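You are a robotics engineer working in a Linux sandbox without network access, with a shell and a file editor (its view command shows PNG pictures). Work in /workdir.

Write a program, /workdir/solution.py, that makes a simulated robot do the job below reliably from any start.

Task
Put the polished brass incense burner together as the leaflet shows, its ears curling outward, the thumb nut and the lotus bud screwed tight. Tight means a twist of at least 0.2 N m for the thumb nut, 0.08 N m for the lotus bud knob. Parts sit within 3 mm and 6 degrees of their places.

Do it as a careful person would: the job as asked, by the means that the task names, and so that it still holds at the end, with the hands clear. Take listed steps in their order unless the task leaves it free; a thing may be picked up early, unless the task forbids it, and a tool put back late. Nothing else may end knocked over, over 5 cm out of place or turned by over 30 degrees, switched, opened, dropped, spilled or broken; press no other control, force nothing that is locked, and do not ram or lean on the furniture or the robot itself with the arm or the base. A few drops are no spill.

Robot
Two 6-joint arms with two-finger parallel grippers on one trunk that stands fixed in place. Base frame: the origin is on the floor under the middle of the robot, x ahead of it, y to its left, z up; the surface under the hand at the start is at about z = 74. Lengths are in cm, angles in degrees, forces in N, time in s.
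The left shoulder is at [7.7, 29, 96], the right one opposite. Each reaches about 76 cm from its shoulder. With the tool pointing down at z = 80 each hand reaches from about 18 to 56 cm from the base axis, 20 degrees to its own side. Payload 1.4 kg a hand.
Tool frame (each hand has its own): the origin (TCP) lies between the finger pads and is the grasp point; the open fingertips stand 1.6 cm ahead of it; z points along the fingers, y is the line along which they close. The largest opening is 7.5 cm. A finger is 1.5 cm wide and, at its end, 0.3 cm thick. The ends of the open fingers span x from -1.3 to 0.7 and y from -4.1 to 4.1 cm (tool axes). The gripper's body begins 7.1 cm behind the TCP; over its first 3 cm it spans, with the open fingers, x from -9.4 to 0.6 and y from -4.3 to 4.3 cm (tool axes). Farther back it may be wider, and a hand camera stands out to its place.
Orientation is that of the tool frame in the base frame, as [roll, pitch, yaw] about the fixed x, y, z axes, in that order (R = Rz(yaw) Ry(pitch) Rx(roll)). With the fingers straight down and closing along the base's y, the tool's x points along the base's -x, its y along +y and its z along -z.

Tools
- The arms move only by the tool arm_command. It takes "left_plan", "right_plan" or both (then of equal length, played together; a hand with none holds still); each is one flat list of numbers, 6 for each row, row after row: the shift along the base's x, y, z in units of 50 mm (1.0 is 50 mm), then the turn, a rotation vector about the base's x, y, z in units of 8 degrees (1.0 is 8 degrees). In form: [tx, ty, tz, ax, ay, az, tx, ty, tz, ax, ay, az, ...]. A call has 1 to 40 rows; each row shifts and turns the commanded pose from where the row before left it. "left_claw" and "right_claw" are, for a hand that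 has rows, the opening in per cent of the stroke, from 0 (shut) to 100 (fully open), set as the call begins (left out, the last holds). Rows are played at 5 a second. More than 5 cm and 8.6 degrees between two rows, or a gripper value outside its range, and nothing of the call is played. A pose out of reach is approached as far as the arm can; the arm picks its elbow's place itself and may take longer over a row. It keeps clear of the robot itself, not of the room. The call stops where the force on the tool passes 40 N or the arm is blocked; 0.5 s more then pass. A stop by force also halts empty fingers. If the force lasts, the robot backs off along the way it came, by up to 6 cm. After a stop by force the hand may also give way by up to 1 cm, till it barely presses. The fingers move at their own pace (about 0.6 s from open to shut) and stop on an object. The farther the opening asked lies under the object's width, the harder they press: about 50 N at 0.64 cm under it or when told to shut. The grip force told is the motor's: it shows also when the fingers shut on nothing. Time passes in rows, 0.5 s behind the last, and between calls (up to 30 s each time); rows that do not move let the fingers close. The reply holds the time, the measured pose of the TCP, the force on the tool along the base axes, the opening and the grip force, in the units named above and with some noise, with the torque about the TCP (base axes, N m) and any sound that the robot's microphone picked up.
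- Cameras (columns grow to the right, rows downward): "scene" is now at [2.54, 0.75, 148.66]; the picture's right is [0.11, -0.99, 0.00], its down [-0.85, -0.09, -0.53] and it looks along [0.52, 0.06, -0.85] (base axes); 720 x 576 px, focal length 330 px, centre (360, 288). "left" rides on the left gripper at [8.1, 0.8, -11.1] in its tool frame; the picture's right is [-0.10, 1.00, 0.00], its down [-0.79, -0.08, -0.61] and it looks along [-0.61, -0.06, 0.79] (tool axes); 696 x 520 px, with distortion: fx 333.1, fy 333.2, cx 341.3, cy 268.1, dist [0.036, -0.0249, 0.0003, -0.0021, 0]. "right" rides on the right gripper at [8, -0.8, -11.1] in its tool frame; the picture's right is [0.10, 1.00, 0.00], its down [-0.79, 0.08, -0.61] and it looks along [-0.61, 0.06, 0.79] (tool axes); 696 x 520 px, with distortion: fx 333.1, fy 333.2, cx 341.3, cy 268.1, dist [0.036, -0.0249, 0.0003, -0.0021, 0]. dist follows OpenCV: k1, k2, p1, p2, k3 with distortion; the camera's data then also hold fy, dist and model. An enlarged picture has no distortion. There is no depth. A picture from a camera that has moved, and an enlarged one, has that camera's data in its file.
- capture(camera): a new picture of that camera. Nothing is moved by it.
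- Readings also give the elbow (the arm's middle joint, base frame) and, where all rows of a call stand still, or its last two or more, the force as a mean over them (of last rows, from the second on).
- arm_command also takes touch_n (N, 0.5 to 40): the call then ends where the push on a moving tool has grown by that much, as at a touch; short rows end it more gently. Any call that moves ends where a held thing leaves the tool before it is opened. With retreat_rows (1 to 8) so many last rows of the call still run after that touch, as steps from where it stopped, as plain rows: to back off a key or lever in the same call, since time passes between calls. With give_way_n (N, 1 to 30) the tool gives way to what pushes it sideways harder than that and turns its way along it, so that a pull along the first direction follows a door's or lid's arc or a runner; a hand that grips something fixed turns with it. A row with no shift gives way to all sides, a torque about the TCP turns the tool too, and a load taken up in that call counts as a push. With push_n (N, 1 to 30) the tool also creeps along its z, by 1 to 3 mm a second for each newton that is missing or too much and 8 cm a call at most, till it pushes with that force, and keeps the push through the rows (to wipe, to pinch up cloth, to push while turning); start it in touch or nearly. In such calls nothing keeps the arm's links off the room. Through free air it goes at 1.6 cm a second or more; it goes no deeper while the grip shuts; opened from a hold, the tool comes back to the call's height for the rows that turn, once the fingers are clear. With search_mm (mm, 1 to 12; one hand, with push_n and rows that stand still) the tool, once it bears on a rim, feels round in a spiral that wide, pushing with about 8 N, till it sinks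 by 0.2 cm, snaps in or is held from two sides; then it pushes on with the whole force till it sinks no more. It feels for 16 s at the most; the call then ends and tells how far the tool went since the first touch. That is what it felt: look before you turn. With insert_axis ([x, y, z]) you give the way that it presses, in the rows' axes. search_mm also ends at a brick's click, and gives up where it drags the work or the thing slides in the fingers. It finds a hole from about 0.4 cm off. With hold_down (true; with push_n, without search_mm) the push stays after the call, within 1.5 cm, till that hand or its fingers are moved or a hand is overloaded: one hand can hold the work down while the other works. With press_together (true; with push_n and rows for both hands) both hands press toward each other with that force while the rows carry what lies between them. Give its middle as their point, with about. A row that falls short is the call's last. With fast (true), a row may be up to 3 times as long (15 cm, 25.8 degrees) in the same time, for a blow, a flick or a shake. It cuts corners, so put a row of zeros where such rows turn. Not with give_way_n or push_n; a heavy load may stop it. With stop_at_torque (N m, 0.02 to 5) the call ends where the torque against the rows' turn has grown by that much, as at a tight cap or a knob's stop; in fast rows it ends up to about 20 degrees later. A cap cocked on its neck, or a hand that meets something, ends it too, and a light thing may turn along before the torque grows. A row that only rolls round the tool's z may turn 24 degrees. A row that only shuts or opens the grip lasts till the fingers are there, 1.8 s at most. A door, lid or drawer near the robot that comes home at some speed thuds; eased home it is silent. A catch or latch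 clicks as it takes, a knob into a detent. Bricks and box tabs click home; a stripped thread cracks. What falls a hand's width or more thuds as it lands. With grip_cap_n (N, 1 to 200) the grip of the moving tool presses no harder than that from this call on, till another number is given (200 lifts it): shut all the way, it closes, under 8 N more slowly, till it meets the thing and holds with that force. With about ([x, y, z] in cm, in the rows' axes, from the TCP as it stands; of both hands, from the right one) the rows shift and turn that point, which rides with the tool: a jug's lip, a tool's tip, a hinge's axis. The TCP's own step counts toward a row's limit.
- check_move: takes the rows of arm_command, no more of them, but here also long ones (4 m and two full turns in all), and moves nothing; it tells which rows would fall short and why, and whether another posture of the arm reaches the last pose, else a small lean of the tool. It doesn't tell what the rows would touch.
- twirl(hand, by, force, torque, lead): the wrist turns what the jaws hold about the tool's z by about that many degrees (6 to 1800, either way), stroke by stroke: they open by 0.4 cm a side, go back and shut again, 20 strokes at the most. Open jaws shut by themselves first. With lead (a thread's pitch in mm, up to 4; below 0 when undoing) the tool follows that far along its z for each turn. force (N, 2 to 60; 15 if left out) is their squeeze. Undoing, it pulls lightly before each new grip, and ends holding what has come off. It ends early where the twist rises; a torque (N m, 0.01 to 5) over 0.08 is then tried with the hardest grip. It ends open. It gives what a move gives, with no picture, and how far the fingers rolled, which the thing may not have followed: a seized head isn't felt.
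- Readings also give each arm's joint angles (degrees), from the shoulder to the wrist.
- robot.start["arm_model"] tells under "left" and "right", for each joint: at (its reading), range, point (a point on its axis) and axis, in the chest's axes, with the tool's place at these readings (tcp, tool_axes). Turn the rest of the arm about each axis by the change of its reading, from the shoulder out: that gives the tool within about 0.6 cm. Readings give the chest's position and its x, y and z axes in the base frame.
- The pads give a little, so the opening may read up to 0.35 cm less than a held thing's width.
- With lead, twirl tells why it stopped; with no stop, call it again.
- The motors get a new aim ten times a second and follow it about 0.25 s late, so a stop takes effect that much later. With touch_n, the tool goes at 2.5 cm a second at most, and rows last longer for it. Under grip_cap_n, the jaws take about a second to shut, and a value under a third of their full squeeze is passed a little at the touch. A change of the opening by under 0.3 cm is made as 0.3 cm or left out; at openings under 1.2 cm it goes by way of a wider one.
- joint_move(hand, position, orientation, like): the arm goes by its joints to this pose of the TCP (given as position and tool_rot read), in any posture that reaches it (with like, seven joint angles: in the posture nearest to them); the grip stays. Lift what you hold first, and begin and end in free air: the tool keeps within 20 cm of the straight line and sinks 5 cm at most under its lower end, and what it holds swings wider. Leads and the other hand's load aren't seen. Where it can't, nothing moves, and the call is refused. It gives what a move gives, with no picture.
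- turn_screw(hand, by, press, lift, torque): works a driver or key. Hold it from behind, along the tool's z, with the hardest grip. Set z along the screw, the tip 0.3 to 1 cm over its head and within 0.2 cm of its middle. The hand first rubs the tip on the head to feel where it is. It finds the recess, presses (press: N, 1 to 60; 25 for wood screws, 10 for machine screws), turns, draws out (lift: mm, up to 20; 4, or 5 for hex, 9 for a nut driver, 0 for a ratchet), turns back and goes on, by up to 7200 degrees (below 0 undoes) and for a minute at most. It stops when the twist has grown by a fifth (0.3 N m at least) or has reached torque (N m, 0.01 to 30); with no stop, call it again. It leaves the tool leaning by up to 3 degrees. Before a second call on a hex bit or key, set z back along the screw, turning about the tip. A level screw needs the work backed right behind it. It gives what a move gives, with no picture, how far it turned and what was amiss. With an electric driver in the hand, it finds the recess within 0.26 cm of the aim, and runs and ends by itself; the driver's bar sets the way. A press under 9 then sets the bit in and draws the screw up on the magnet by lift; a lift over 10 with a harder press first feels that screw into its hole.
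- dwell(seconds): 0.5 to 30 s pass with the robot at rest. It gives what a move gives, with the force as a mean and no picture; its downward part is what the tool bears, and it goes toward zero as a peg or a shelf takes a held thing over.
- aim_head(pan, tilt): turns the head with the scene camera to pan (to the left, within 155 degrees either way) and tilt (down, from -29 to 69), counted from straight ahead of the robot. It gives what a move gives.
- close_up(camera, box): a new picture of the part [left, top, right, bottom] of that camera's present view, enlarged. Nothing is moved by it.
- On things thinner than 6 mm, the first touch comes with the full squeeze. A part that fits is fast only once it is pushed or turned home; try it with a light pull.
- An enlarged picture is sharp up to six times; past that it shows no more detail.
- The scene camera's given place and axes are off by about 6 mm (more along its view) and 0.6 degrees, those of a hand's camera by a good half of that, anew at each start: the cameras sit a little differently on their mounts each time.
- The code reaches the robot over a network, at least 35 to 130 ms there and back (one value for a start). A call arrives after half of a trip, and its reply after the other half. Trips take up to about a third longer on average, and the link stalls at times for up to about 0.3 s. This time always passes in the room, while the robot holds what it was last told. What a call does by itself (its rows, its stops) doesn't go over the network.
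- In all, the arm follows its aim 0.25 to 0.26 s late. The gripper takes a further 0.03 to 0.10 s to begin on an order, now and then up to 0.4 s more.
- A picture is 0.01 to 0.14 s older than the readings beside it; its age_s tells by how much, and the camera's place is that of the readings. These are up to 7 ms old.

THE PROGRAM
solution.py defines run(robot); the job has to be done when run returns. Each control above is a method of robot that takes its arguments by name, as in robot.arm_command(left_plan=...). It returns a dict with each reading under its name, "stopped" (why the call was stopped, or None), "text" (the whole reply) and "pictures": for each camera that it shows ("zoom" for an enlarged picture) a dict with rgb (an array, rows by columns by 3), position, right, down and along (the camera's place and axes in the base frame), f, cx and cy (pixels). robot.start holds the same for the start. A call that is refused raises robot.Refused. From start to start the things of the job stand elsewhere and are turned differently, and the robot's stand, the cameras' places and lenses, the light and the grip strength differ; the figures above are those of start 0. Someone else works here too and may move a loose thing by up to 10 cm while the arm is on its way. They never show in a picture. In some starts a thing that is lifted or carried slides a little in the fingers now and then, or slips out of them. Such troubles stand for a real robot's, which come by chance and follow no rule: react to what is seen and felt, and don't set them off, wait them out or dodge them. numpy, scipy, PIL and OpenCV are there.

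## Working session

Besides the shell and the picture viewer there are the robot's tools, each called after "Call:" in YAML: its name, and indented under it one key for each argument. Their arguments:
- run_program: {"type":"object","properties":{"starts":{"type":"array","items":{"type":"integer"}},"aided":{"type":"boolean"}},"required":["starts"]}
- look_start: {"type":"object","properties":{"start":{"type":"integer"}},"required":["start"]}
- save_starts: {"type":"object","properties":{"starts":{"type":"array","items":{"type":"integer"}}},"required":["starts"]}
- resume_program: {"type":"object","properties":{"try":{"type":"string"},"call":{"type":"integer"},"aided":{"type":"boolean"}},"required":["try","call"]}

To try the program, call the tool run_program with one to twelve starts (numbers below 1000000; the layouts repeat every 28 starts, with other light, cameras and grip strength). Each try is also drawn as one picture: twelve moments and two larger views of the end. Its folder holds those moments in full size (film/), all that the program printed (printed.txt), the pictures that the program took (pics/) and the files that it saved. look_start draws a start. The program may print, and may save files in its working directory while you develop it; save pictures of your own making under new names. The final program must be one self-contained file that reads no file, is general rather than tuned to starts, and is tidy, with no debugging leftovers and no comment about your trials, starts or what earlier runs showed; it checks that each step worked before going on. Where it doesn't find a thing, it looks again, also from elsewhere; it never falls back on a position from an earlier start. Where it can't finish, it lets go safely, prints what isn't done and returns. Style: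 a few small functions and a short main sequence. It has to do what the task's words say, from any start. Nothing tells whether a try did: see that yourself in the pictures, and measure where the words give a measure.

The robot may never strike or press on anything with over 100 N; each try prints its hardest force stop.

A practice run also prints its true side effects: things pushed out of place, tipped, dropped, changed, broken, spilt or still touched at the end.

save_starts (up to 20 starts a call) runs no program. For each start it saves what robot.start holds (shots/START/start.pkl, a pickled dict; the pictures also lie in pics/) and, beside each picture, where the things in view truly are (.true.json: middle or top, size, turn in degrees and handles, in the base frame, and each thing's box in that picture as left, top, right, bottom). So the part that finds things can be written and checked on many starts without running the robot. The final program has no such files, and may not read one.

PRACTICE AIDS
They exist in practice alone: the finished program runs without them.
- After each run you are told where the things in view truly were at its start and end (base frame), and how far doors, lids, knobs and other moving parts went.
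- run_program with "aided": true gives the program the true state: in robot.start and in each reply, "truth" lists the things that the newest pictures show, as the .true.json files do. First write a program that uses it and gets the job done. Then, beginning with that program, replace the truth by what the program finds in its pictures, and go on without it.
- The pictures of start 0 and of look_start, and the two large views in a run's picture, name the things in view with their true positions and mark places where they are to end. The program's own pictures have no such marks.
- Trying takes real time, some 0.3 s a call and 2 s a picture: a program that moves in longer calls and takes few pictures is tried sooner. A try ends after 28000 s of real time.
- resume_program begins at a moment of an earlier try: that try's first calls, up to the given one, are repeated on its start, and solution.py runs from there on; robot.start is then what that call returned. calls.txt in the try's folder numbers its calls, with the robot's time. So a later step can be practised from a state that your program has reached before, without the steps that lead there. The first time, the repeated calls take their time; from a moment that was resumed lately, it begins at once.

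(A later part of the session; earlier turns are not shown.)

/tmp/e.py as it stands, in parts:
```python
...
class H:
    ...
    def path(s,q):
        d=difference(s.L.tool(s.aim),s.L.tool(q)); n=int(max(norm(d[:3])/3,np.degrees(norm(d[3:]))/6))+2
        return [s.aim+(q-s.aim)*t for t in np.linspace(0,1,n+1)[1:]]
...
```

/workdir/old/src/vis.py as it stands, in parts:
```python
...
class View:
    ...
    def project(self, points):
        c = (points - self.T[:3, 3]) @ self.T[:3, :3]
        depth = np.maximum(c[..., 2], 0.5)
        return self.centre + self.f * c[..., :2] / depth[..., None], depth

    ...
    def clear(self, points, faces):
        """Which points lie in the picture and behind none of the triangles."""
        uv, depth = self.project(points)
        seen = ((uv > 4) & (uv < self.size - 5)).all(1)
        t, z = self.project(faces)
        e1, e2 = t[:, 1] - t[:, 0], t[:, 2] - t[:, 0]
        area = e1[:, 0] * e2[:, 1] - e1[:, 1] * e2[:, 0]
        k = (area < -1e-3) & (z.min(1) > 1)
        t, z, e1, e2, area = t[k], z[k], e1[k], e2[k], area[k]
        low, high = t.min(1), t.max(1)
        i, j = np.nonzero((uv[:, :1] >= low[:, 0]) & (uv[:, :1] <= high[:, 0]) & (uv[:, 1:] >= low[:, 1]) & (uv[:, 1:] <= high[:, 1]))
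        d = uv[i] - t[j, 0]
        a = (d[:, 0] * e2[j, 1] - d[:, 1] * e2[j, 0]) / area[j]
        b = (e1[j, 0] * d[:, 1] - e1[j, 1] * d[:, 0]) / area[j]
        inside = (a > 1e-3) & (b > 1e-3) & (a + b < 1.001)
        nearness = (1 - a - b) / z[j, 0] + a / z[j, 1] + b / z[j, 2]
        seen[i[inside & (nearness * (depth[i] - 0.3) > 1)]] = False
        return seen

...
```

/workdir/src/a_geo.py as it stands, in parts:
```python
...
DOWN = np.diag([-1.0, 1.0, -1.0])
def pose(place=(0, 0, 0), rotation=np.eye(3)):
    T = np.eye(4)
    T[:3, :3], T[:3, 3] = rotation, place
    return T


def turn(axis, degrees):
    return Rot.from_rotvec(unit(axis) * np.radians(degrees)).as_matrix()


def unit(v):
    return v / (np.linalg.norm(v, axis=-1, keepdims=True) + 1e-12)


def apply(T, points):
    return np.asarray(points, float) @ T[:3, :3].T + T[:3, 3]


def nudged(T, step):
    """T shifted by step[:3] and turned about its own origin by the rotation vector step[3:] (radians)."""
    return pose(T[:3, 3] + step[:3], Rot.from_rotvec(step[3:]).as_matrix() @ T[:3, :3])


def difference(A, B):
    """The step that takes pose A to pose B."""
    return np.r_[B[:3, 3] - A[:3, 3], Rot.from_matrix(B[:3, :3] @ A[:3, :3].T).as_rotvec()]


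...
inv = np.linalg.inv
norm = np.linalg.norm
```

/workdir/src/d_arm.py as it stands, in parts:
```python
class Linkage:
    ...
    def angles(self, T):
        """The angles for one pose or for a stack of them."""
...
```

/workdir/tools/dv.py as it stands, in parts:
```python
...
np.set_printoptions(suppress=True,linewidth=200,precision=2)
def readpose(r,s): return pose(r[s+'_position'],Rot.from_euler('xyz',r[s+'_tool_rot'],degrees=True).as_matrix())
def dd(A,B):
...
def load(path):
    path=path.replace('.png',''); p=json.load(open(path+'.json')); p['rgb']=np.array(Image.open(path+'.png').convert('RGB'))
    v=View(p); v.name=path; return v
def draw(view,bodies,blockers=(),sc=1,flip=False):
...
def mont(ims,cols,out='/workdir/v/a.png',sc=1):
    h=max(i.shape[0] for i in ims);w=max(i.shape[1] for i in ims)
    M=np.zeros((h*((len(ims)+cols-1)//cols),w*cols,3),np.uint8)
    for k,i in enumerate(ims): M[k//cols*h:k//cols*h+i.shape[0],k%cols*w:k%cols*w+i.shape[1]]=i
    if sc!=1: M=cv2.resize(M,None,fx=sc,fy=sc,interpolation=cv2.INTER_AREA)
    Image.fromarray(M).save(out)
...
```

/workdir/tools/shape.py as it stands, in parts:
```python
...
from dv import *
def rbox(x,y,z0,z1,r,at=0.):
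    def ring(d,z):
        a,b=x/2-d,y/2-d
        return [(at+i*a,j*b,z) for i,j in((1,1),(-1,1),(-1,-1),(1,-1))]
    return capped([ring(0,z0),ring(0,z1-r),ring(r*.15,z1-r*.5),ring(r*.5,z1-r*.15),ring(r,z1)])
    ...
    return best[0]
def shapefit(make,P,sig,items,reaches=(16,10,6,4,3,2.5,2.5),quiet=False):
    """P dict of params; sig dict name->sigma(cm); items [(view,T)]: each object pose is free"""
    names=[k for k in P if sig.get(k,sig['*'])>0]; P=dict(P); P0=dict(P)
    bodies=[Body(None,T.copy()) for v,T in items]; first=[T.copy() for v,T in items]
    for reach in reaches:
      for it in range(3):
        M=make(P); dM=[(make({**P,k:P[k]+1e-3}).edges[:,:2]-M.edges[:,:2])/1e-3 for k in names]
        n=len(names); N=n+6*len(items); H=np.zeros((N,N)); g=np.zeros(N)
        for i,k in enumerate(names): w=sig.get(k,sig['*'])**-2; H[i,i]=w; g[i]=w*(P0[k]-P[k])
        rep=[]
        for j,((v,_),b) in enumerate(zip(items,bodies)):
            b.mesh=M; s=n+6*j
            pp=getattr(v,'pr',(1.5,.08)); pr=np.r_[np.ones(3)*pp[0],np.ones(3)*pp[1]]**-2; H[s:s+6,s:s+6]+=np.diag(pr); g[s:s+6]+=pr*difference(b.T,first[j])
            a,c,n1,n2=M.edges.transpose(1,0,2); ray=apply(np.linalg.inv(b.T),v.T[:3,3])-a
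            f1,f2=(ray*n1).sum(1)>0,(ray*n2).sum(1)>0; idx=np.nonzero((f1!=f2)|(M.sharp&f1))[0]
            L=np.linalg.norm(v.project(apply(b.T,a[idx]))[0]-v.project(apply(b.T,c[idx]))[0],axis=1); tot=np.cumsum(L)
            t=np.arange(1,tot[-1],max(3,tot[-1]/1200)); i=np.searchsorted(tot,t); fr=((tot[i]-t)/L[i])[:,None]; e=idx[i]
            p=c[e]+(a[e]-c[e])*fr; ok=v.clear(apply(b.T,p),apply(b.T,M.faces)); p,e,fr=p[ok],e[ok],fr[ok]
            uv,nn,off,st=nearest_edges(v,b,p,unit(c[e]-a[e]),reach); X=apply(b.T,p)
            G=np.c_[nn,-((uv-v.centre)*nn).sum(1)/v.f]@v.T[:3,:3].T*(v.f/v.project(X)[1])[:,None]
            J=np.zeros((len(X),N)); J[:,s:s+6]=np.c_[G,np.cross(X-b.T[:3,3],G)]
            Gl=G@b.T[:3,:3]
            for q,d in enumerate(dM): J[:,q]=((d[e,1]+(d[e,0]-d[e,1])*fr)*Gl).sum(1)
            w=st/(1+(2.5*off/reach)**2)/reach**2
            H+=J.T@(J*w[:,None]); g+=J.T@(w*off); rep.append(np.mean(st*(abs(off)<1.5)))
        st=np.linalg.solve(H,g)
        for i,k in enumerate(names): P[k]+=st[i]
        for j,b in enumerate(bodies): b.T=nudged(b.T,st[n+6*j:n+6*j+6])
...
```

View /workdir/v/a.png

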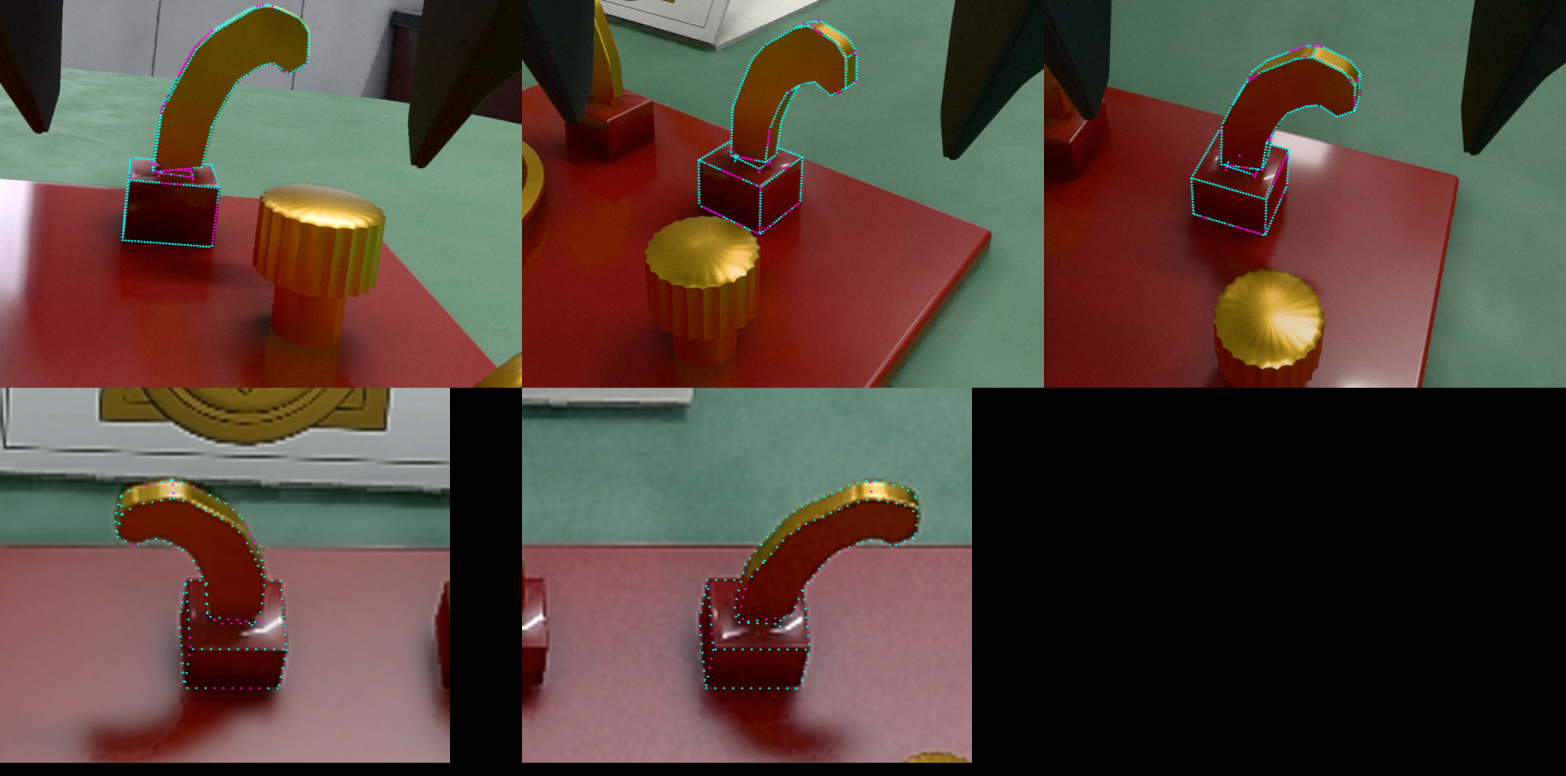

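```bash
cd /workdir && cat > src/b_vis.py <<'EOF'


# Shapes and pictures

def lathe(profile, n=48):
    a = np.arange(n) * 2 * np.pi / n
    return np.array([np.c_[r * np.cos(a), r * np.sin(a), np.full(n, z)] for r, z in profile])


def capped(rings):
    rings = np.array(rings, float)
    return np.array([rings[0] * 0 + rings[0].mean(0), *rings, rings[-1] * 0 + rings[-1].mean(0)])


def box(x, y, z0, z1, at=0.0):
    return capped([[(at + i * x / 2, j * y / 2, z) for i, j in ((1, 1), (-1, 1), (-1, -1), (1, -1))] for z in (z0, z1)])


class Mesh:
    """A shape made of stacks of rings, with its edges and a cloud of points on its surface."""

    def __init__(self, *stacks):
        faces, edges = [], []
        for P in stacks:
            Q = np.roll(P, -1, 1)
            N = unit(np.cross(Q[1:] - P[:-1], P[1:] - Q[:-1]))
            faces += [np.stack(t, 2).reshape(-1, 3, 3) for t in ((P[:-1], Q[:-1], Q[1:]), (P[:-1], Q[1:], P[1:]))]
            edges += [np.stack(e, 2).reshape(-1, 4, 3) for e in
                      ((P[1:-1], Q[1:-1], N[:-1], N[1:]), (P[:-1], P[1:], np.roll(N, 1, 1), N))]
        self.faces, self.edges = np.concatenate(faces), np.concatenate(edges)
        self.sharp = (self.edges[:, 2] * self.edges[:, 3]).sum(1) < 0.8
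        points = np.linspace(self.edges[:, 0], self.edges[:, 1], 12).reshape(-1, 3)
        self.cloud = points[np.unique(np.round(points / 0.8), axis=0, return_index=True)[1]]
        self.middle, self.size = (points.min(0) + points.max(0)) / 2, np.ptp(points, axis=0).max()


class Body:
    def __init__(self, mesh, T=None):
        self.mesh, self.T = mesh, T

    def cloud(self):
        return apply(self.T, self.mesh.cloud)

    def middle(self):
        return apply(self.T, self.mesh.middle)


class View:
    """A picture without distortion and the pose T of its camera."""

    def __init__(self, picture):
        U, _, V = np.linalg.svd(np.array([picture[k] for k in ("right", "down", "along")], float).T)
        self.read = self.T = pose(picture["position"], U @ V)
        self.f, self.centre = picture["f"], np.array([picture["cx"], picture["cy"]]) - 0.5
        self.rgb = np.asarray(picture["rgb"]).astype(np.float32)
        self.size = np.array(self.rgb.shape[1::-1])
        r, g, b = cv2.split(cv2.GaussianBlur(self.rgb, (0, 0), 1.0) + 14)
        self.features = np.dstack([np.sqrt(r + g + b) / 12, 1.3 * (g - b) / (g + b), 1.3 * (r - g) / (r + g)])
        self.maps = {}

    def pixels(self, points):
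        return self.centre + self.f * ((points - self.T[:3, 3]) @ self.T[:3, :2]) / self.depth(points)[..., None]

    def depth(self, points):
        return np.maximum((points - self.T[:3, 3]) @ self.T[:3, 2], 0.5)

    def at_height(self, pixel, z):
        ray = self.T[:3, :3] @ np.r_[(pixel - self.centre) / self.f, 1]
        return self.T[:3, 3] + ray * (z - self.T[2, 3]) / ray[2]

    def normals(self, points, directions):
        d = unit(self.pixels(points + 0.01 * directions) - self.pixels(points))
        return np.c_[-d[:, 1], d[:, 0]]

    def unhidden(self, points, faces):
        """Which points lie in the picture and behind none of the triangles."""
        uv, t, z = self.pixels(points), self.pixels(faces), self.depth(faces)
        seen = ((uv > 4) & (uv < self.size - 5)).all(1)
        e1, e2 = t[:, 1] - t[:, 0], t[:, 2] - t[:, 0]
        area = e1[:, 0] * e2[:, 1] - e1[:, 1] * e2[:, 0]
        front = (area < -1e-3) & (z.min(1) > 1)
        t, z, e1, e2, area = t[front], z[front], e1[front], e2[front], area[front]
        low, high, u, v = t.min(1), t.max(1), uv[:, :1], uv[:, 1:]
        i, j = np.nonzero((u >= low[:, 0]) & (u <= high[:, 0]) & (v >= low[:, 1]) & (v <= high[:, 1]))
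        d = uv[i] - t[j, 0]
        a = (d[:, 0] * e2[j, 1] - d[:, 1] * e2[j, 0]) / area[j]
        b = (e1[j, 0] * d[:, 1] - e1[j, 1] * d[:, 0]) / area[j]
        nearness = (1 - a - b) / z[j, 0] + a / z[j, 1] + b / z[j, 2]
        seen[i[(a > -1e-3) & (b > -1e-3) & (a + b < 1.001) & (nearness * (self.depth(points)[i] - 0.3) > 1)]] = False
        return seen

    def edge_maps(self, shrink):
        """Edge strength in eight directions, in the picture shrunk by that factor."""
        if shrink not in self.maps:
            small = cv2.resize(self.features, None, fx=1 / shrink, fy=1 / shrink, interpolation=cv2.INTER_AREA)
            gy, gx = np.gradient(small, axis=(0, 1))
            s = [norm(gx * np.cos(a) + gy * np.sin(a), axis=2) for a in np.arange(8) * np.pi / 8]
            s = np.array([cv2.GaussianBlur((e / (e + 0.05)).astype(np.float32), (0, 0), 0.7) for e in s])
            self.maps[shrink] = np.pad(s - 0.7 * np.roll(s, 4, 0), ((0, 0), (64, 64), (64, 64)))
        return self.maps[shrink]


def visible(view, body, others, count=600):
    """Points along those edges of the body that the view should show, and their directions, in the body's frame."""
    a, b, n1, n2 = body.mesh.edges.transpose(1, 0, 2)
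    ray = apply(inv(body.T), view.T[:3, 3]) - a
    front1, front2 = (ray * n1).sum(1) > 0, (ray * n2).sum(1) > 0
    drawn = (front1 != front2) | (body.mesh.sharp & front1)
    a, b = a[drawn], b[drawn]
    length = norm(view.pixels(apply(body.T, a)) - view.pixels(apply(body.T, b)), axis=1)
    total = np.cumsum(length)
    at = np.arange(1, total[-1], max(3.0, total[-1] / count))
    i = np.searchsorted(total, at)
    points = b[i] + (a - b)[i] * ((total[i] - at) / length[i])[:, None]
    faces = np.concatenate([apply(o.T, o.mesh.faces) for o in {body, *others}])
    seen = view.unhidden(apply(body.T, points), faces)
    return points[seen], unit(b - a)[i][seen]


def nearest_edges(view, body, points, directions, reach):
    """For each point: its pixel, its normal, and the offset and strength of the likeliest edge within reach pixels."""
    world = apply(body.T, points)
    uv, n = view.pixels(world), view.normals(world, directions @ body.T[:3, :3].T)
    t = np.arange(-int(reach) - 3, int(reach) + 4)
    line, along = uv[:, None] + t[:, None] * n[:, None], 1.5 * n[:, None, ::-1] * [1, -1]
    f = sum(cv2.remap(view.features, np.float32(line + k * along), None, cv2.INTER_LINEAR, borderMode=cv2.BORDER_REPLICATE)
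            for k in (-1, 0, 1)) / 3
    s = norm(f[:, 2:] - f[:, :-2], axis=2)
    s, t = s / (s + 0.08), t[2:-2]
    a, b, c = s[:, :-2], s[:, 1:-1], s[:, 2:]
    merit = b * ((b >= a) & (b > c)) * np.exp(-(t / reach) ** 2)
    i, k = np.arange(len(s)), merit.argmax(1)
    a, b, c = a[i, k], b[i, k], c[i, k]
    offset = t[k] + np.clip(0.5 * (c - a) / (2 * b - a - c + 1e-9), -0.5, 0.5)
    return uv, n, offset, np.where(merit[i, k] > 0, np.clip((b - 0.15) / 0.45, 0, 1), 0)


def doubt(across, up, tilt, yaw):
    return np.r_[across, across, up, np.radians([tilt, tilt, yaw])]


def fit(views, bodies, loose, others=(), reaches=(16, 8, 4, 2.5)):
    """Moves the loose bodies and views, given as {thing: doubt}, till the bodies' edges match the pictures.
    Gives for each body the share of its visible edges that the pictures show."""
    index = {thing: slice(6 * i, 6 * i + 6) for i, thing in enumerate(loose)}
    first = [thing.T for thing in loose]
    prior = np.concatenate(list(loose.values())) ** -2.0
    for reach in reaches:
        pairs = [(view, body, *visible(view, body, [*bodies, *others])) for view in views for body in bodies]
        for _ in range(4):
            H, g = np.diag(prior), prior * np.concatenate([difference(thing.T, T) for thing, T in zip(loose, first)])
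            shown = {body: [np.zeros(3)] for body in bodies}
            for view, body, points, directions in (p for p in pairs if len(p[2]) > 3):
                uv, n, offset, strength = nearest_edges(view, body, points, directions, reach)
                world = apply(body.T, points)
                G = np.c_[view.f * n, -((uv - view.centre) * n).sum(1)] @ view.T[:3, :3].T / view.depth(world)[:, None]
                J = np.zeros((len(world), len(g)))
                for thing, sign in ((body, 1), (view, -1)):
                    if thing in index:
                        J[:, index[thing]] = sign * np.c_[G, np.cross(world - thing.T[:3, 3], G)]
                weight = strength / (reach ** 2 + (2.5 * offset) ** 2)
                H, g = H + J.T @ (J * weight[:, None]), g + J.T @ (weight * offset)
                shown[body].append(strength * (np.abs(offset) < 1.5))
            step = np.linalg.solve(H, g)
            for thing in loose:
                thing.T = nudged(thing.T, step[index[thing]])
    return [np.concatenate(shown[body]).mean() for body in bodies]


def best_shift(view, bodies, others, radius):
    """How well the bodies' edges match at best when they are shifted across the view by up to radius cm, and that shift."""
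    scale = view.f / view.depth(bodies[0].middle())
    shrink = max(1, round(scale * radius / 40 + 0.5), round(scale * bodies[0].mesh.size / 130))
    edges = [(body, *visible(view, body, [*bodies, *others], 200)) for body in bodies]
    world = np.concatenate([apply(body.T, points) for body, points, _ in edges])
    if len(world) < 10:
        return 0.0, np.zeros(3)
    n = view.normals(world, np.concatenate([directions @ body.T[:3, :3].T for body, _, directions in edges]))
    bins = np.round(np.arctan2(n[:, 1], n[:, 0]) * 8 / np.pi).astype(int) % 8
    maps, r = view.edge_maps(shrink), int(scale * radius / shrink) + 1
    corners = ((view.pixels(world) + 0.5) / shrink).astype(int) + 64 - r
    score = sum(maps[b, v:v + 2 * r + 1, u:u + 2 * r + 1] for b, (u, v) in zip(bins, corners)) / (len(bins) + 10)
    v, u = np.unravel_index(score.argmax(), score.shape)
    return float(score.max()), view.T[:3, :2] @ [u - r, v - r] * shrink / scale


def likeliest(view, body, poses, others, radius):
    """The poses, each shifted to where the body's edges match best, the likeliest first."""
    matches = [(*best_shift(view, [Body(body.mesh, T)], others, radius), T) for T in poses]
    return [pose(shift) @ T for _, shift, T in sorted(matches, key=lambda match: -match[0])]
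EOF
cat > src/c_parts.py <<'EOF'


# The parts. Each one's frame has its origin in the middle of its foot and z upward, as it sits in the burner.

TABLE = 74.0
PAD = 0.7  # how far ahead of the TCP the fingers hold


def mouth(x, y, z, at=0.0):
    return box(x, y, z, z + 0.005, at)[1:]


def stud(r, z0, z1):
    return lathe([(0, z0), (r, z0), (r, z1 - 0.1), (r - 0.08, z1), (0, z1)], 16)


def turned(profile):
    return lathe([(0, profile[0][1]), *profile, (0, profile[-1][1])])


def spun(T, angles):
    """T turned about its own z by each of the angles."""
    return [T @ pose(rotation=turn(Z, angle)) for angle in angles]


def grasps(pads, lean):
    """Tool poses that close along the y of one of the pads' frames, from above or leaning by up to so many degrees."""
    return np.array([T @ pose(rotation=turn(Y, angle) @ DOWN) @ pose(-PAD * Z)
                     for T in pads for angle in np.arange(-lean, lean + 1, 5)])


def resting(mesh, rotation, yaws):
    """Poses in which the shape, turned so, rests on z = 0 with its middle over the origin."""
    points = mesh.faces.reshape(-1, 3) @ rotation.T
    T = pose(-np.r_[(rotation @ mesh.middle)[:2], points[:, 2].min()], rotation)
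    return [pose(rotation=turn(Z, yaw)) @ T for yaw in yaws]


class Part(Body):
    """weight: N. width: across the grip. seats: its poses in the plinth's frame. entry: how far above its seat it meets
    the burner. rests: its poses on the table, by kind, the handiest first. thread: pitch (mm) and twist (N m)."""

    def __init__(self, name, mesh, weight, width, holds, seats, entry, rests, thread=None):
        super().__init__(mesh)
        self.name, self.shape, self.weight, self.width, self.grasps = name, mesh, weight, width, holds
        self.seats, self.entry, self.thread = seats, entry, thread
        self.rests = [resting(mesh, rotation, yaws) for rotation, yaws in rests]


ROUND, HALF, ANY = range(0, 360, 15), range(0, 180, 15), [0]
UP, OVER = np.eye(3), turn(Y, 180)
EAR_OUTLINE = [((-0.72, 2.0), (0.72, 2.0)), ((-0.72, 3.55), (0.79, 3.36)), ((0.0, 5.6), (1.38, 4.92)),
               ((1.72, 7.1), (2.25, 5.5)), ((2.74, 6.9), (2.77, 5.24)), ((3.11, 6.52), (3.24, 5.64))]
EAR = [capped([[(a, 0.3, b), (c, 0.3, d), (c, -0.3, d), (a, -0.3, b)] for (c, d), (a, b) in EAR_OUTLINE]), box(1.0, 0.6, 0, 2.0)]
HOLDER = box(2.55, 2.3, 0, 1.78)
EAR_IN_HOLDER = Mesh(*EAR, apply(pose(rotation=turn(Y, -3)), HOLDER))
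FINGER = np.array([[(x1, y1, z), (x0, y1, z), (x0, y0, z), (x1, y0, z)] for z, x0, x1, y0, y1 in (
    (-5.7, -9.0, 0.52, 0.37, 2.6), (-3.27, -4.82, 0.55, 0.2, 1.6), (-1.57, -3.12, 0.62, 0.06, 0.78),
    (-0.07, -1.91, 0.56, 0, 0.5), (1.45, -0.58, 0.54, 0, 0.27))])


def fingers(gap):
    finger = FINGER + gap / 2 * Y
    return [capped(finger), capped(finger[:, ::-1] * [1, -1, 1])]


def burner():
    """The parts, in the order of the leaflet."""
    plinth = Mesh(box(14, 9.95, 0, 1.13), box(11.57, 7.8, 1.13, 2), box(1.14, 0.64, 2, 7.95), stud(0.29, 7.95, 10.05))
    stem = Mesh(turned([(2.7, 0), (2.7, 0.4), (1.73, 1.5), (1.73, 2.68), (1.34, 2.9), (1.34, 3.5), (2.1, 3.72), (2.1, 4)]),
                mouth(1.27, 0.77, 4))
    bowl = Mesh(turned([(2.2, 0), (3.36, 0.4), (4.44, 1), (5.07, 1.7), (5.62, 2.3), (5.82, 2.9), (5.81, 3.5), (5.55, 4.1),
                        (4.99, 4.7), (4.71, 5.15), (4.71, 6.6), (4.31, 6.6), (4.31, 5.4), (5.4, 3.2), (4.2, 1.3), (2, 0.5)]),
                *[box(2.2, 1.2, 2.8, 4.79, x) for x in (-6.5, 6.5)], *[mouth(1.2, 0.75, 4.79, x) for x in (-6.7, 6.7)])
    nut = Mesh(turned([(0.82, 0), (0.82, 1.42), (1.41, 1.42), (1.41, 2.9), (0.8, 2.98)]))
    lid = Mesh(turned([(4.2, 0), (4.2, 0.7), (4.9, 0.7), (4.9, 0.95), (4.37, 1.07), (4.21, 1.7), (4.05, 2.1), (3.78, 2.4),
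                       (3.14, 2.7), (2.31, 3.0), (1.56, 3.3), (1.29, 3.4), (1.29, 4.73)]), stud(0.26, 4.73, 5.7))
    bud = Mesh(turned([(1.07, 0), (1.07, 0.24), (0.85, 0.74), (1.08, 1.1), (1.29, 1.4), (1.35, 2), (1.32, 2.3), (1.19, 2.6),
                       (0.95, 3), (0.55, 3.5), (0.02, 4)]))
    ear_pads = spun(pose([1.3, 0, 5.35], turn(Y, -20)), (90, 270))
    rim_pads = [T for around in spun(pose(), ROUND) for T in spun(around @ pose([0, 4.5, 6.3]), (0, 180))]
    return [
        Part("plinth", plinth, 14, 1.2, grasps(spun(pose(5.5 * Z), (90, 270)), 35), [], 0, [(UP, HALF)]),
        Part("stem", stem, 3.6, 4.2, grasps(spun(pose(3.75 * Z), ROUND), 135), spun(pose(2 * Z), (0, 180)), 8.05,
             [(UP, HALF), (turn(Y, 81), ROUND), (OVER, ANY)]),
        Part("bowl", bowl, 9, 0.5, grasps(rim_pads, 50), spun(pose(6 * Z), (0, 180)), 4.05, [(UP, HALF)]),
        Part("thumb nut", nut, 1, 2.8, grasps(spun(pose(2.25 * Z), ROUND), 180), spun(pose(8.05 * Z), ROUND), 2.0,
             [(UP, ANY), (turn(Y, 90), ROUND), (OVER, ANY)], (1.0, 0.35)),
        *[Part(name, Mesh(*EAR), 0.5, 4.3, grasps(ear_pads, 135), [T @ pose([6.7, 0, 8.8]) for T in spun(pose(), (0, 180))], 2.0,
               [(turn(Y, 3), ROUND), (turn(X, 90), ROUND), (turn(X, -90), ROUND)]) for name in ("first ear", "second ear")],
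        Part("lid", lid, 3.3, 2.6, grasps(spun(pose(4.45 * Z), ROUND), 45), spun(pose(11.9 * Z), ROUND), 0.7, [(UP, ANY)]),
        Part("lotus bud", bud, 1.1, 2.7, grasps(spun(pose(1.95 * Z), ROUND), 135), spun(pose(16.63 * Z), ROUND), 1.0,
             [(UP, ANY), (turn(Y, 82), ROUND)], (0.8, 0.15))]
EOF
cat > src/c_z_find.py <<'EOF'


# Finding the parts from the head

def brass(view):
    """1 where the picture shows brass over the table."""
    hue, saturation, value = cv2.split(cv2.cvtColor(cv2.GaussianBlur(view.rgb, (0, 0), 1.0), cv2.COLOR_RGB2HSV))
    table = np.zeros(hue.shape, np.float32)
    corners = np.array([(19, -60, TABLE), (74, -60, TABLE), (74, 65, TABLE), (19, 65, TABLE)])
    cv2.fillConvexPoly(table, np.int32(view.pixels(corners)), 1)
    return table * ((hue > 26) & (hue < 68) & (saturation > 0.35) & (value > 45))


def silhouette(view, body, margin=0.0):
    mask = np.zeros(view.size[::-1], np.uint8)
    for face in np.int32(view.pixels(apply(body.T, body.mesh.faces)) + 0.5):
        cv2.fillConvexPoly(mask, face, 1)
    width = 2 * round(margin * view.f / view.depth(body.middle())) + 1
    return cv2.dilate(mask, np.ones((width, width), np.uint8)) > 0


def brass_spots(view, mask, size, count):
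    """The pixels round which the mask looks most like a patch of that size."""
    sigma = 0.3 * size * view.f / view.depth(np.array([50, 0, TABLE]))
    patch = cv2.GaussianBlur(mask, (0, 0), sigma) - 0.7 * cv2.GaussianBlur(mask, (0, 0), 1.8 * sigma)
    v, u = np.nonzero((patch >= cv2.dilate(patch, np.ones((15, 15), np.uint8))) & (patch > 0.03))
    return np.c_[u, v][np.argsort(-patch[v, u])[:count]]


def find(view, mask, part, others):
    """Sets the part's pose to the best match among the brass patches, or to None."""
    matches = []
    for spot in brass_spots(view, mask, min(part.shape.size, 11) if "ear" not in part.name else 2.5, 3 if part.shape.size > 9 else 6):
        for rank, rests in enumerate(part.rests):
            body = Body(EAR_IN_HOLDER if "ear" in part.name and rank == 0 else part.shape, rests[0])
            place = view.at_height(spot, TABLE + 0.4 + body.middle()[2]) - body.middle()[2] * Z
            for body.T in likeliest(view, body, [pose(place) @ T for T in rests], [], 1.2 + 0.3 * body.mesh.size)[:2]:
                middle = body.middle()
                body.T = pose(view.at_height(view.pixels(middle), middle[2] - body.cloud()[:, 2].min() + TABLE + 0.4) - middle) @ body.T
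                shown, = fit([view], [body], {body: doubt(1, 0.15, 4, 20)}, others, (5, 3, 2))
                inside = silhouette(view, body)
                spill = mask[silhouette(view, body, 0.8) & ~silhouette(view, body, 0.2)].sum() / (mask[inside].sum() + 1)
                matches.append((shown - min(spill, 1) / 2 - max(0, 0.1 - mask[inside].mean()) * 4, body.mesh, body.T))
    score, part.mesh, T = max(matches, key=lambda match: match[0], default=(0, part.shape, None))
    part.T = T if score > 0.45 else None
    return sorted([m[0] for m in matches])[::-1]


def find_all(view, parts, fixed):
    mask, known = brass(view), list(fixed)
    for part in [*fixed, *sorted(parts, key=lambda p: ("ear" in p.name, -p.shape.size))]:
        if part in parts:
            part.dbg = find(view, mask, part, [])
        if part.T is not None:
            mask[silhouette(view, part, 0.4)] = 0
EOF
cat > tools/tfind.py <<'EOF'
import sys; sys.path.insert(0,'/workdir/tools')
from dv import *
def mosaic(log):
    ps=[r['pictures']['zoom'] for r in log[1:4]]; f=ps[1]['f']
    c=np.array([min(-p['cx']*f/p['f'] for p in ps),min(-p['cy']*f/p['f'] for p in ps)]); M=np.zeros((600,1500,3),np.uint8)
    for p in ps:
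        k=f/p['f']; A=np.array([[k,0,-(p['cx']-.5)*k-c[0]-.5],[0,k,-(p['cy']-.5)*k-c[1]-.5]])
        cv2.warpAffine(p['rgb'],A,(1500,600),M,cv2.INTER_CUBIC,cv2.BORDER_TRANSPARENT)
    return {**ps[1],'rgb':M,'cx':-c[0],'cy':-c[1]}
ims=[]
for n in map(int,sys.argv[1:]):
    log=pickle.load(open(f'/workdir/runs/009_start{n}/log.pkl','rb')); v=View(mosaic(log)); parts=burner(); t=time.time()
    find_all(v,parts,[]); s=f'{n} {time.time()-t:.0f}s '
    for p in parts:
        if p.T is None: s+=f'| {p.name} NONE {np.round(p.dbg[:2],2)} '; continue
        m=apply(p.T,p.shape.middle); tr=min([t for t in log[0]['truth'] if p.name.split()[-1] in t['name']],key=lambda t:norm(m-t['centre']))
        yaw=np.degrees(np.arctan2(p.T[1,0],p.T[0,0])); tilt=np.degrees(np.arccos(p.T[2,2]))
        s+=f"| {p.name.split()[-1][:3]} {p.dbg[0]:.2f} d{norm(m-tr['centre']):.1f} t{tilt:.0f}/{tr['tilt']:.0f}"+(f" y{(yaw-tr['yaw']+90)%180-90:.0f} " if p.name in('plinth','stem','bowl') or 'ear' in p.name else ' ')
    print(s,flush=True); ims.append(draw(v,[p for p in parts if p.T is not None])[:420,100:1400])
mont(ims[:4],1,f'/workdir/v/find{sys.argv[1]}.png')
EOF
export OMP_NUM_THREADS=1; (python3 tools/tfind.py 0 1 2 3 4 5 > /tmp/o1 2>&1 & python3 tools/tfind.py 6 7 8 9 10 11 > /tmp/o2 2>&1; wait); cat /tmp/o1 /tmp/o2
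```

```text
0 16s | pli 0.87 d1.4 t1/0 y-0 | ste 0.90 d1.4 t9/10 y2 | bow 0.64 d1.7 t1/0 y-10 | nut 0.93 d1.6 t0/0 | first ear NONE [0.33 0.31] | second ear NONE [0.33 0.31] | lid 0.91 d1.3 t1/0 | bud 0.80 d1.3 t83/90 
1 16s | pli 0.72 d2.3 t1/0 y-1 | ste 0.88 d2.4 t0/0 y-0 | bow 0.67 d2.7 t1/0 y7 | nut 0.94 d2.3 t0/0 | ear 0.87 d2.2 t3/3 y-2 | ear 0.84 d2.3 t2/3 y0 | lid 0.93 d2.1 t1/0 | bud 0.93 d2.1 t83/90 
2 18s | pli 0.85 d0.3 t1/0 y0 | ste 0.89 d0.6 t9/10 y6 | bow 0.63 d0.6 t1/0 y0 | nut 0.73 d0.5 t177/180 | ear 0.53 d31.7 t90/3 y88 | ear 0.88 d0.4 t3/3 y-1 | lid 0.92 d0.5 t1/0 | bud 0.90 d0.7 t87/90 
3 10s | pli 0.60 d0.8 t1/0 y1 | ste 0.81 d1.6 t1/0 y7 | bow 0.55 d1.5 t2/0 y-0 | nut 0.88 d1.0 t1/0 | ear 0.87 d1.0 t2/3 y-2 | ear 0.87 d0.9 t3/3 y1 | lid 0.92 d1.1 t1/0 | bud 0.85 d0.9 t82/90 
4 8s | pli 0.82 d1.0 t1/0 y-1 | ste 0.83 d0.9 t1/0 y5 | bow 0.59 d0.9 t2/0 y0 | nut 0.95 d1.2 t1/0 | first ear NONE [0.4  0.36] | second ear NONE [0.4  0.36] | lid 0.93 d1.1 t1/0 | bud 0.82 d1.3 t83/90 
5 9s | pli 0.85 d0.5 t1/0 y0 | ste 0.93 d1.0 t1/0 y-4 | bow 0.58 d0.6 t2/0 y-1 | nut 0.91 d0.6 t1/0 | first ear NONE [0.44 0.41] | second ear NONE [0.44 0.41] | lid 0.93 d0.5 t0/0 | bud 0.92 d0.7 t84/90 
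6 18s | pli 0.57 d1.0 t0/0 y2 | ste 0.81 d0.6 t2/0 y2 | bow 0.63 d0.8 t2/0 y2 | nut 0.88 d0.5 t1/0 | ear 0.86 d0.5 t3/3 y1 | ear 0.55 d13.1 t6/3 y87 | lid 0.87 d0.5 t0/0 | bud 0.94 d0.6 t83/87 
7 17s | pli 0.68 d2.5 t5/0 y1 | ste 0.84 d1.8 t1/0 y-7 | bow 0.46 d1.6 t4/19 y-11 | nut 0.91 d1.8 t2/0 | ear 0.51 d8.5 t3/3 y-88 | second ear NONE [0.41 0.36] | lid 0.96 d1.7 t1/0 | bud 0.90 d1.7 t82/90 
8 18s | pli 0.87 d1.2 t1/0 y1 | ste 0.79 d1.1 t1/0 y-4 | bow 0.57 d1.5 t2/0 y3 | nut 0.93 d1.9 t1/0 | ear 0.45 d10.7 t4/3 y90 | ear 0.87 d1.8 t3/3 y-2 | lid 0.70 d1.2 t3/0 | bud 0.89 d2.0 t86/90 
9 12s | pli 0.88 d0.6 t0/0 y0 | ste 0.86 d0.6 t0/0 y0 | bow 0.64 d0.7 t2/0 y-1 | nut 0.86 d0.8 t1/0 | ear 0.87 d0.7 t2/3 y1 | ear 0.80 d0.7 t2/3 y-1 | lid 0.93 d0.6 t1/0 | bud 0.85 d0.8 t83/90 
10 18s | pli 0.86 d0.8 t0/0 y1 | ste 0.81 d0.9 t0/0 y2 | bow 0.49 d1.1 t2/0 y-20 | nut 0.87 d0.4 t1/0 | ear 0.49 d14.1 t3/3 y90 | second ear NONE [0.41 0.37] | lid 0.78 d0.6 t6/11 | bud 0.88 d0.4 t82/94 
11 16s | pli 0.77 d0.5 t0/0 y1 | ste 0.71 d0.9 t1/0 y0 | bow 0.57 d0.9 t2/0 y-0 | nut 0.88 d0.7 t1/0 | ear 0.85 d0.7 t3/3 y2 | ear 0.84 d0.8 t3/3 y-2 | lid 0.88 d0.4 t0/0 | bud 0.76 d0.6 t84/90 
```

View /workdir/v/find6.png

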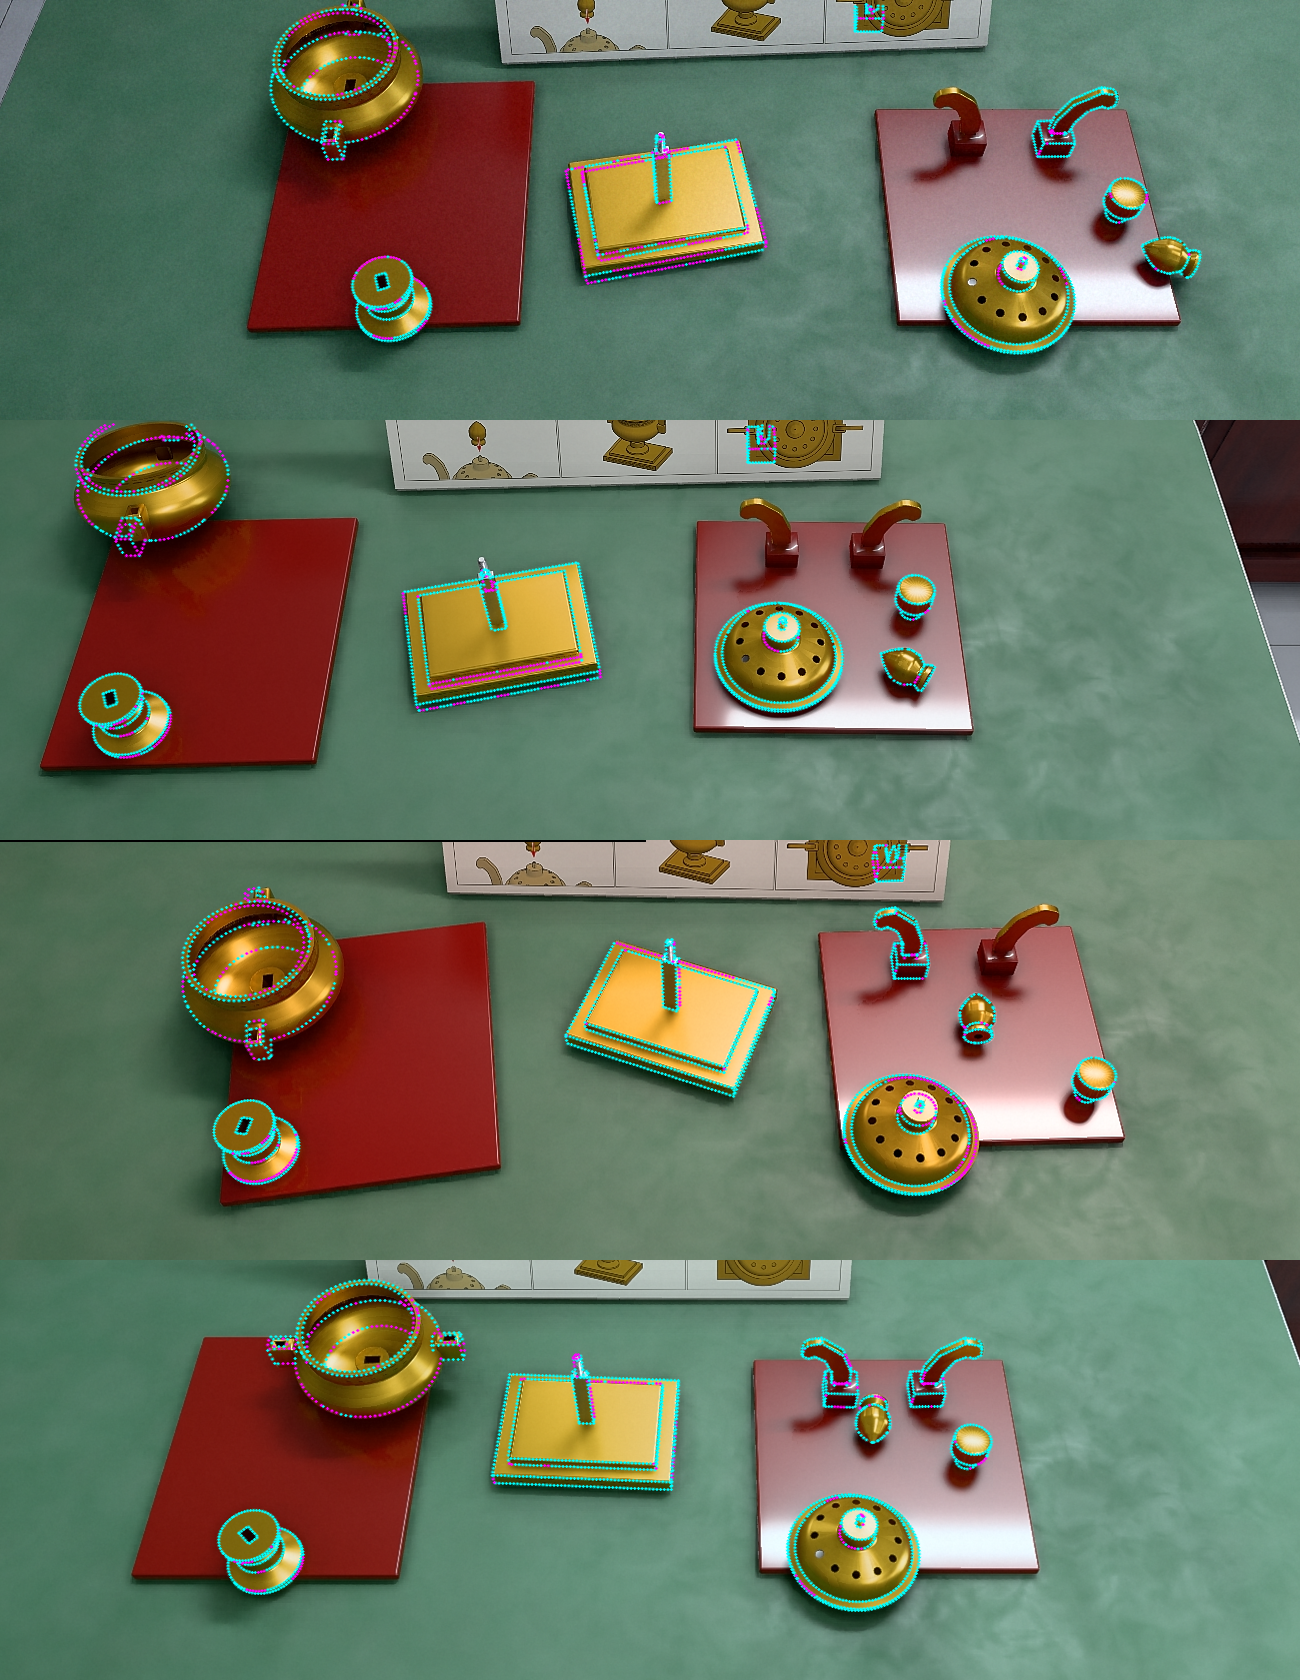

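```bash
cd /workdir && cat > /tmp/f.py <<'EOF'
import sys; sys.path.insert(0,'/workdir/tools')
from shape import *
ZS=(0,.4,1.,1.7,2.3,2.9,3.5,4.1,4.7)
def bowl(P):
    pr=[(P[f'r{i}'],z) for i,z in enumerate(ZS)]+[(P['rn'],P['hn']),(P['rn'],P['H']),(P['ri'],P['H']),(P['ri'],P['hi']),(5.4,3.2),(4.2,1.3),(P['rb'],.6),(P['rb'],P['hb'])]
    lug=[box(P['lo']-5.2,P['ly'],P['l0'],P['l1'],s*(P['lo']+5.2)/2) for s in(1,-1)]+[mouth(P['sx'],P['sy'],P['l1'],s*P['so']) for s in(1,-1)]
    return Mesh(turned(pr),*lug,mouth(1.27,.77,P['hb']))
P=dict(r0=2.2,r1=3.3,r2=4.4,r3=5.2,r4=5.65,r5=5.8,r6=5.8,r7=5.5,r8=5.0,rn=4.7,hn=5.15,H=6.6,ri=4.31,hi=5.4,ly=1.3,l0=2.4,l1=4.6,lo=7.6,sx=1.1,sy=.7,so=6.7,rb=1.4,hb=1.4)
log=pickle.load(open('/workdir/runs/005_start13/log.pkl','rb'))
items=[]
for t,s,r,p in log:
    if t!='bowl': continue
    v=View(p); T=at(55,44.7,74.8,29); b=Body(bowl(P),T)
    T1=readpose(r,s); e=np.array([-.5,0,-.7,1.3,-2.9,.5])
    v.T=T1@pose(e[:3],Rot.from_rotvec(np.radians(e[3:])).as_matrix())@inv(T1)@v.T
    v.T=pose(-best_shift(v,[b],[],2.5)[1])@v.T; print(fit([v],[b],{v:doubt(1.5,1.5,3,3)},reaches=(24,16,10))); items.append((v,T))
for n in (0,1,2,3,4,5,6,8,9,10,11):
    lg=pickle.load(open(f'/workdir/runs/009_start{n}/log.pkl','rb'))
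    for t in lg[0]['truth']:
        if 'bowl' in t['name']:
            v=View(lg[3]['pictures']['zoom']); T=at(*t['centre'][:2],74.8,t['yaw']); b=Body(bowl(P),T)
            v.T=pose(-best_shift(v,[b],[],3.5)[1])@v.T; v.pr=(.6,.01); items.append((v,T))
print(t and [t['size'] for t in lg[0]['truth']])
P,bs=shapefit(bowl,P,{'*':.15,'H':.003,'lo':.01,'hb':.5,'l0':.3},items,reaches=(10,6,4,3,2.5,2.5))
ims=[draw(items[k][0],[bs[k]],flip=True) for k in (0,1,2,3)]
for k in(5,7):
    u=items[k][0].project(bs[k].T[:3,3])[0].astype(int)*3 if 0 else items[k][0].pixels(bs[k].T[:3,3]).astype(int)*3
    ims.append(draw(items[k][0],[bs[k]],sc=3)[max(0,u[1]-350):u[1]+170,max(0,u[0]-380):u[0]+300])
mont(ims,3,sc=.8)
EOF
python3 - <<'EOF'
s=open('/workdir/tools/shape.py').read()
s=s[:s.index('def rbox')]+s[s.index('def shapefit'):]
s=s.replace("v.project(apply(b.T,a[idx]))[0]","v.pixels(apply(b.T,a[idx]))").replace("v.project(apply(b.T,c[idx]))[0]","v.pixels(apply(b.T,c[idx]))").replace("v.clear(","v.unhidden(").replace("v.project(X)[1]","v.depth(X)")
open('/workdir/tools/shape.py','w').write(s)
EOF
time python3 /tmp/f.py
```

```text
[np.float64(0.47916968939949245)]
[np.float64(0.5656453576780135)]
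[np.float64(0.647695415285455)]
[np.float64(0.6330544197262116)]
[np.float64(0.5935116513575638)]
[[14.0, 10.0, 10.1], [5.4, 5.4, 4.0], [15.2, 11.8, 6.6], [4.0, 0.6, 7.1], [4.0, 0.6, 7.1], [9.8, 9.8, 5.7], [2.8, 2.8, 3.0], [2.7, 2.7, 4.0], [20.0, 23.0, 0.8], [21.0, 20.0, 2.6]]
found [0.75 0.8  0.78 0.7  0.72 0.77 0.75 0.8  0.73 0.79 0.77 0.82 0.8  0.78 0.75 0.77]
r0=2.200(+-0.15), r1=3.739(+-0.03), r2=4.685(+-0.03), r3=5.303(+-0.03), r4=5.842, r5=5.999, r6=5.944, r7=5.662(+-0.02), r8=5.049(+-0.04), rn=4.836, hn=5.120(+-0.12), H=6.601, ri=4.434, hi=5.484(+-0.06), ly=1.212, l0=2.640(+-0.02), l1=4.694, lo=7.576, sx=1.285(+-0.03), sy=0.781(+-0.02), so=6.869(+-0.02), rb=1.301(+-0.05), hb=1.422(+-0.05)
real	0m33.511s
user	0m41.409s
sys	0m0.858s
```

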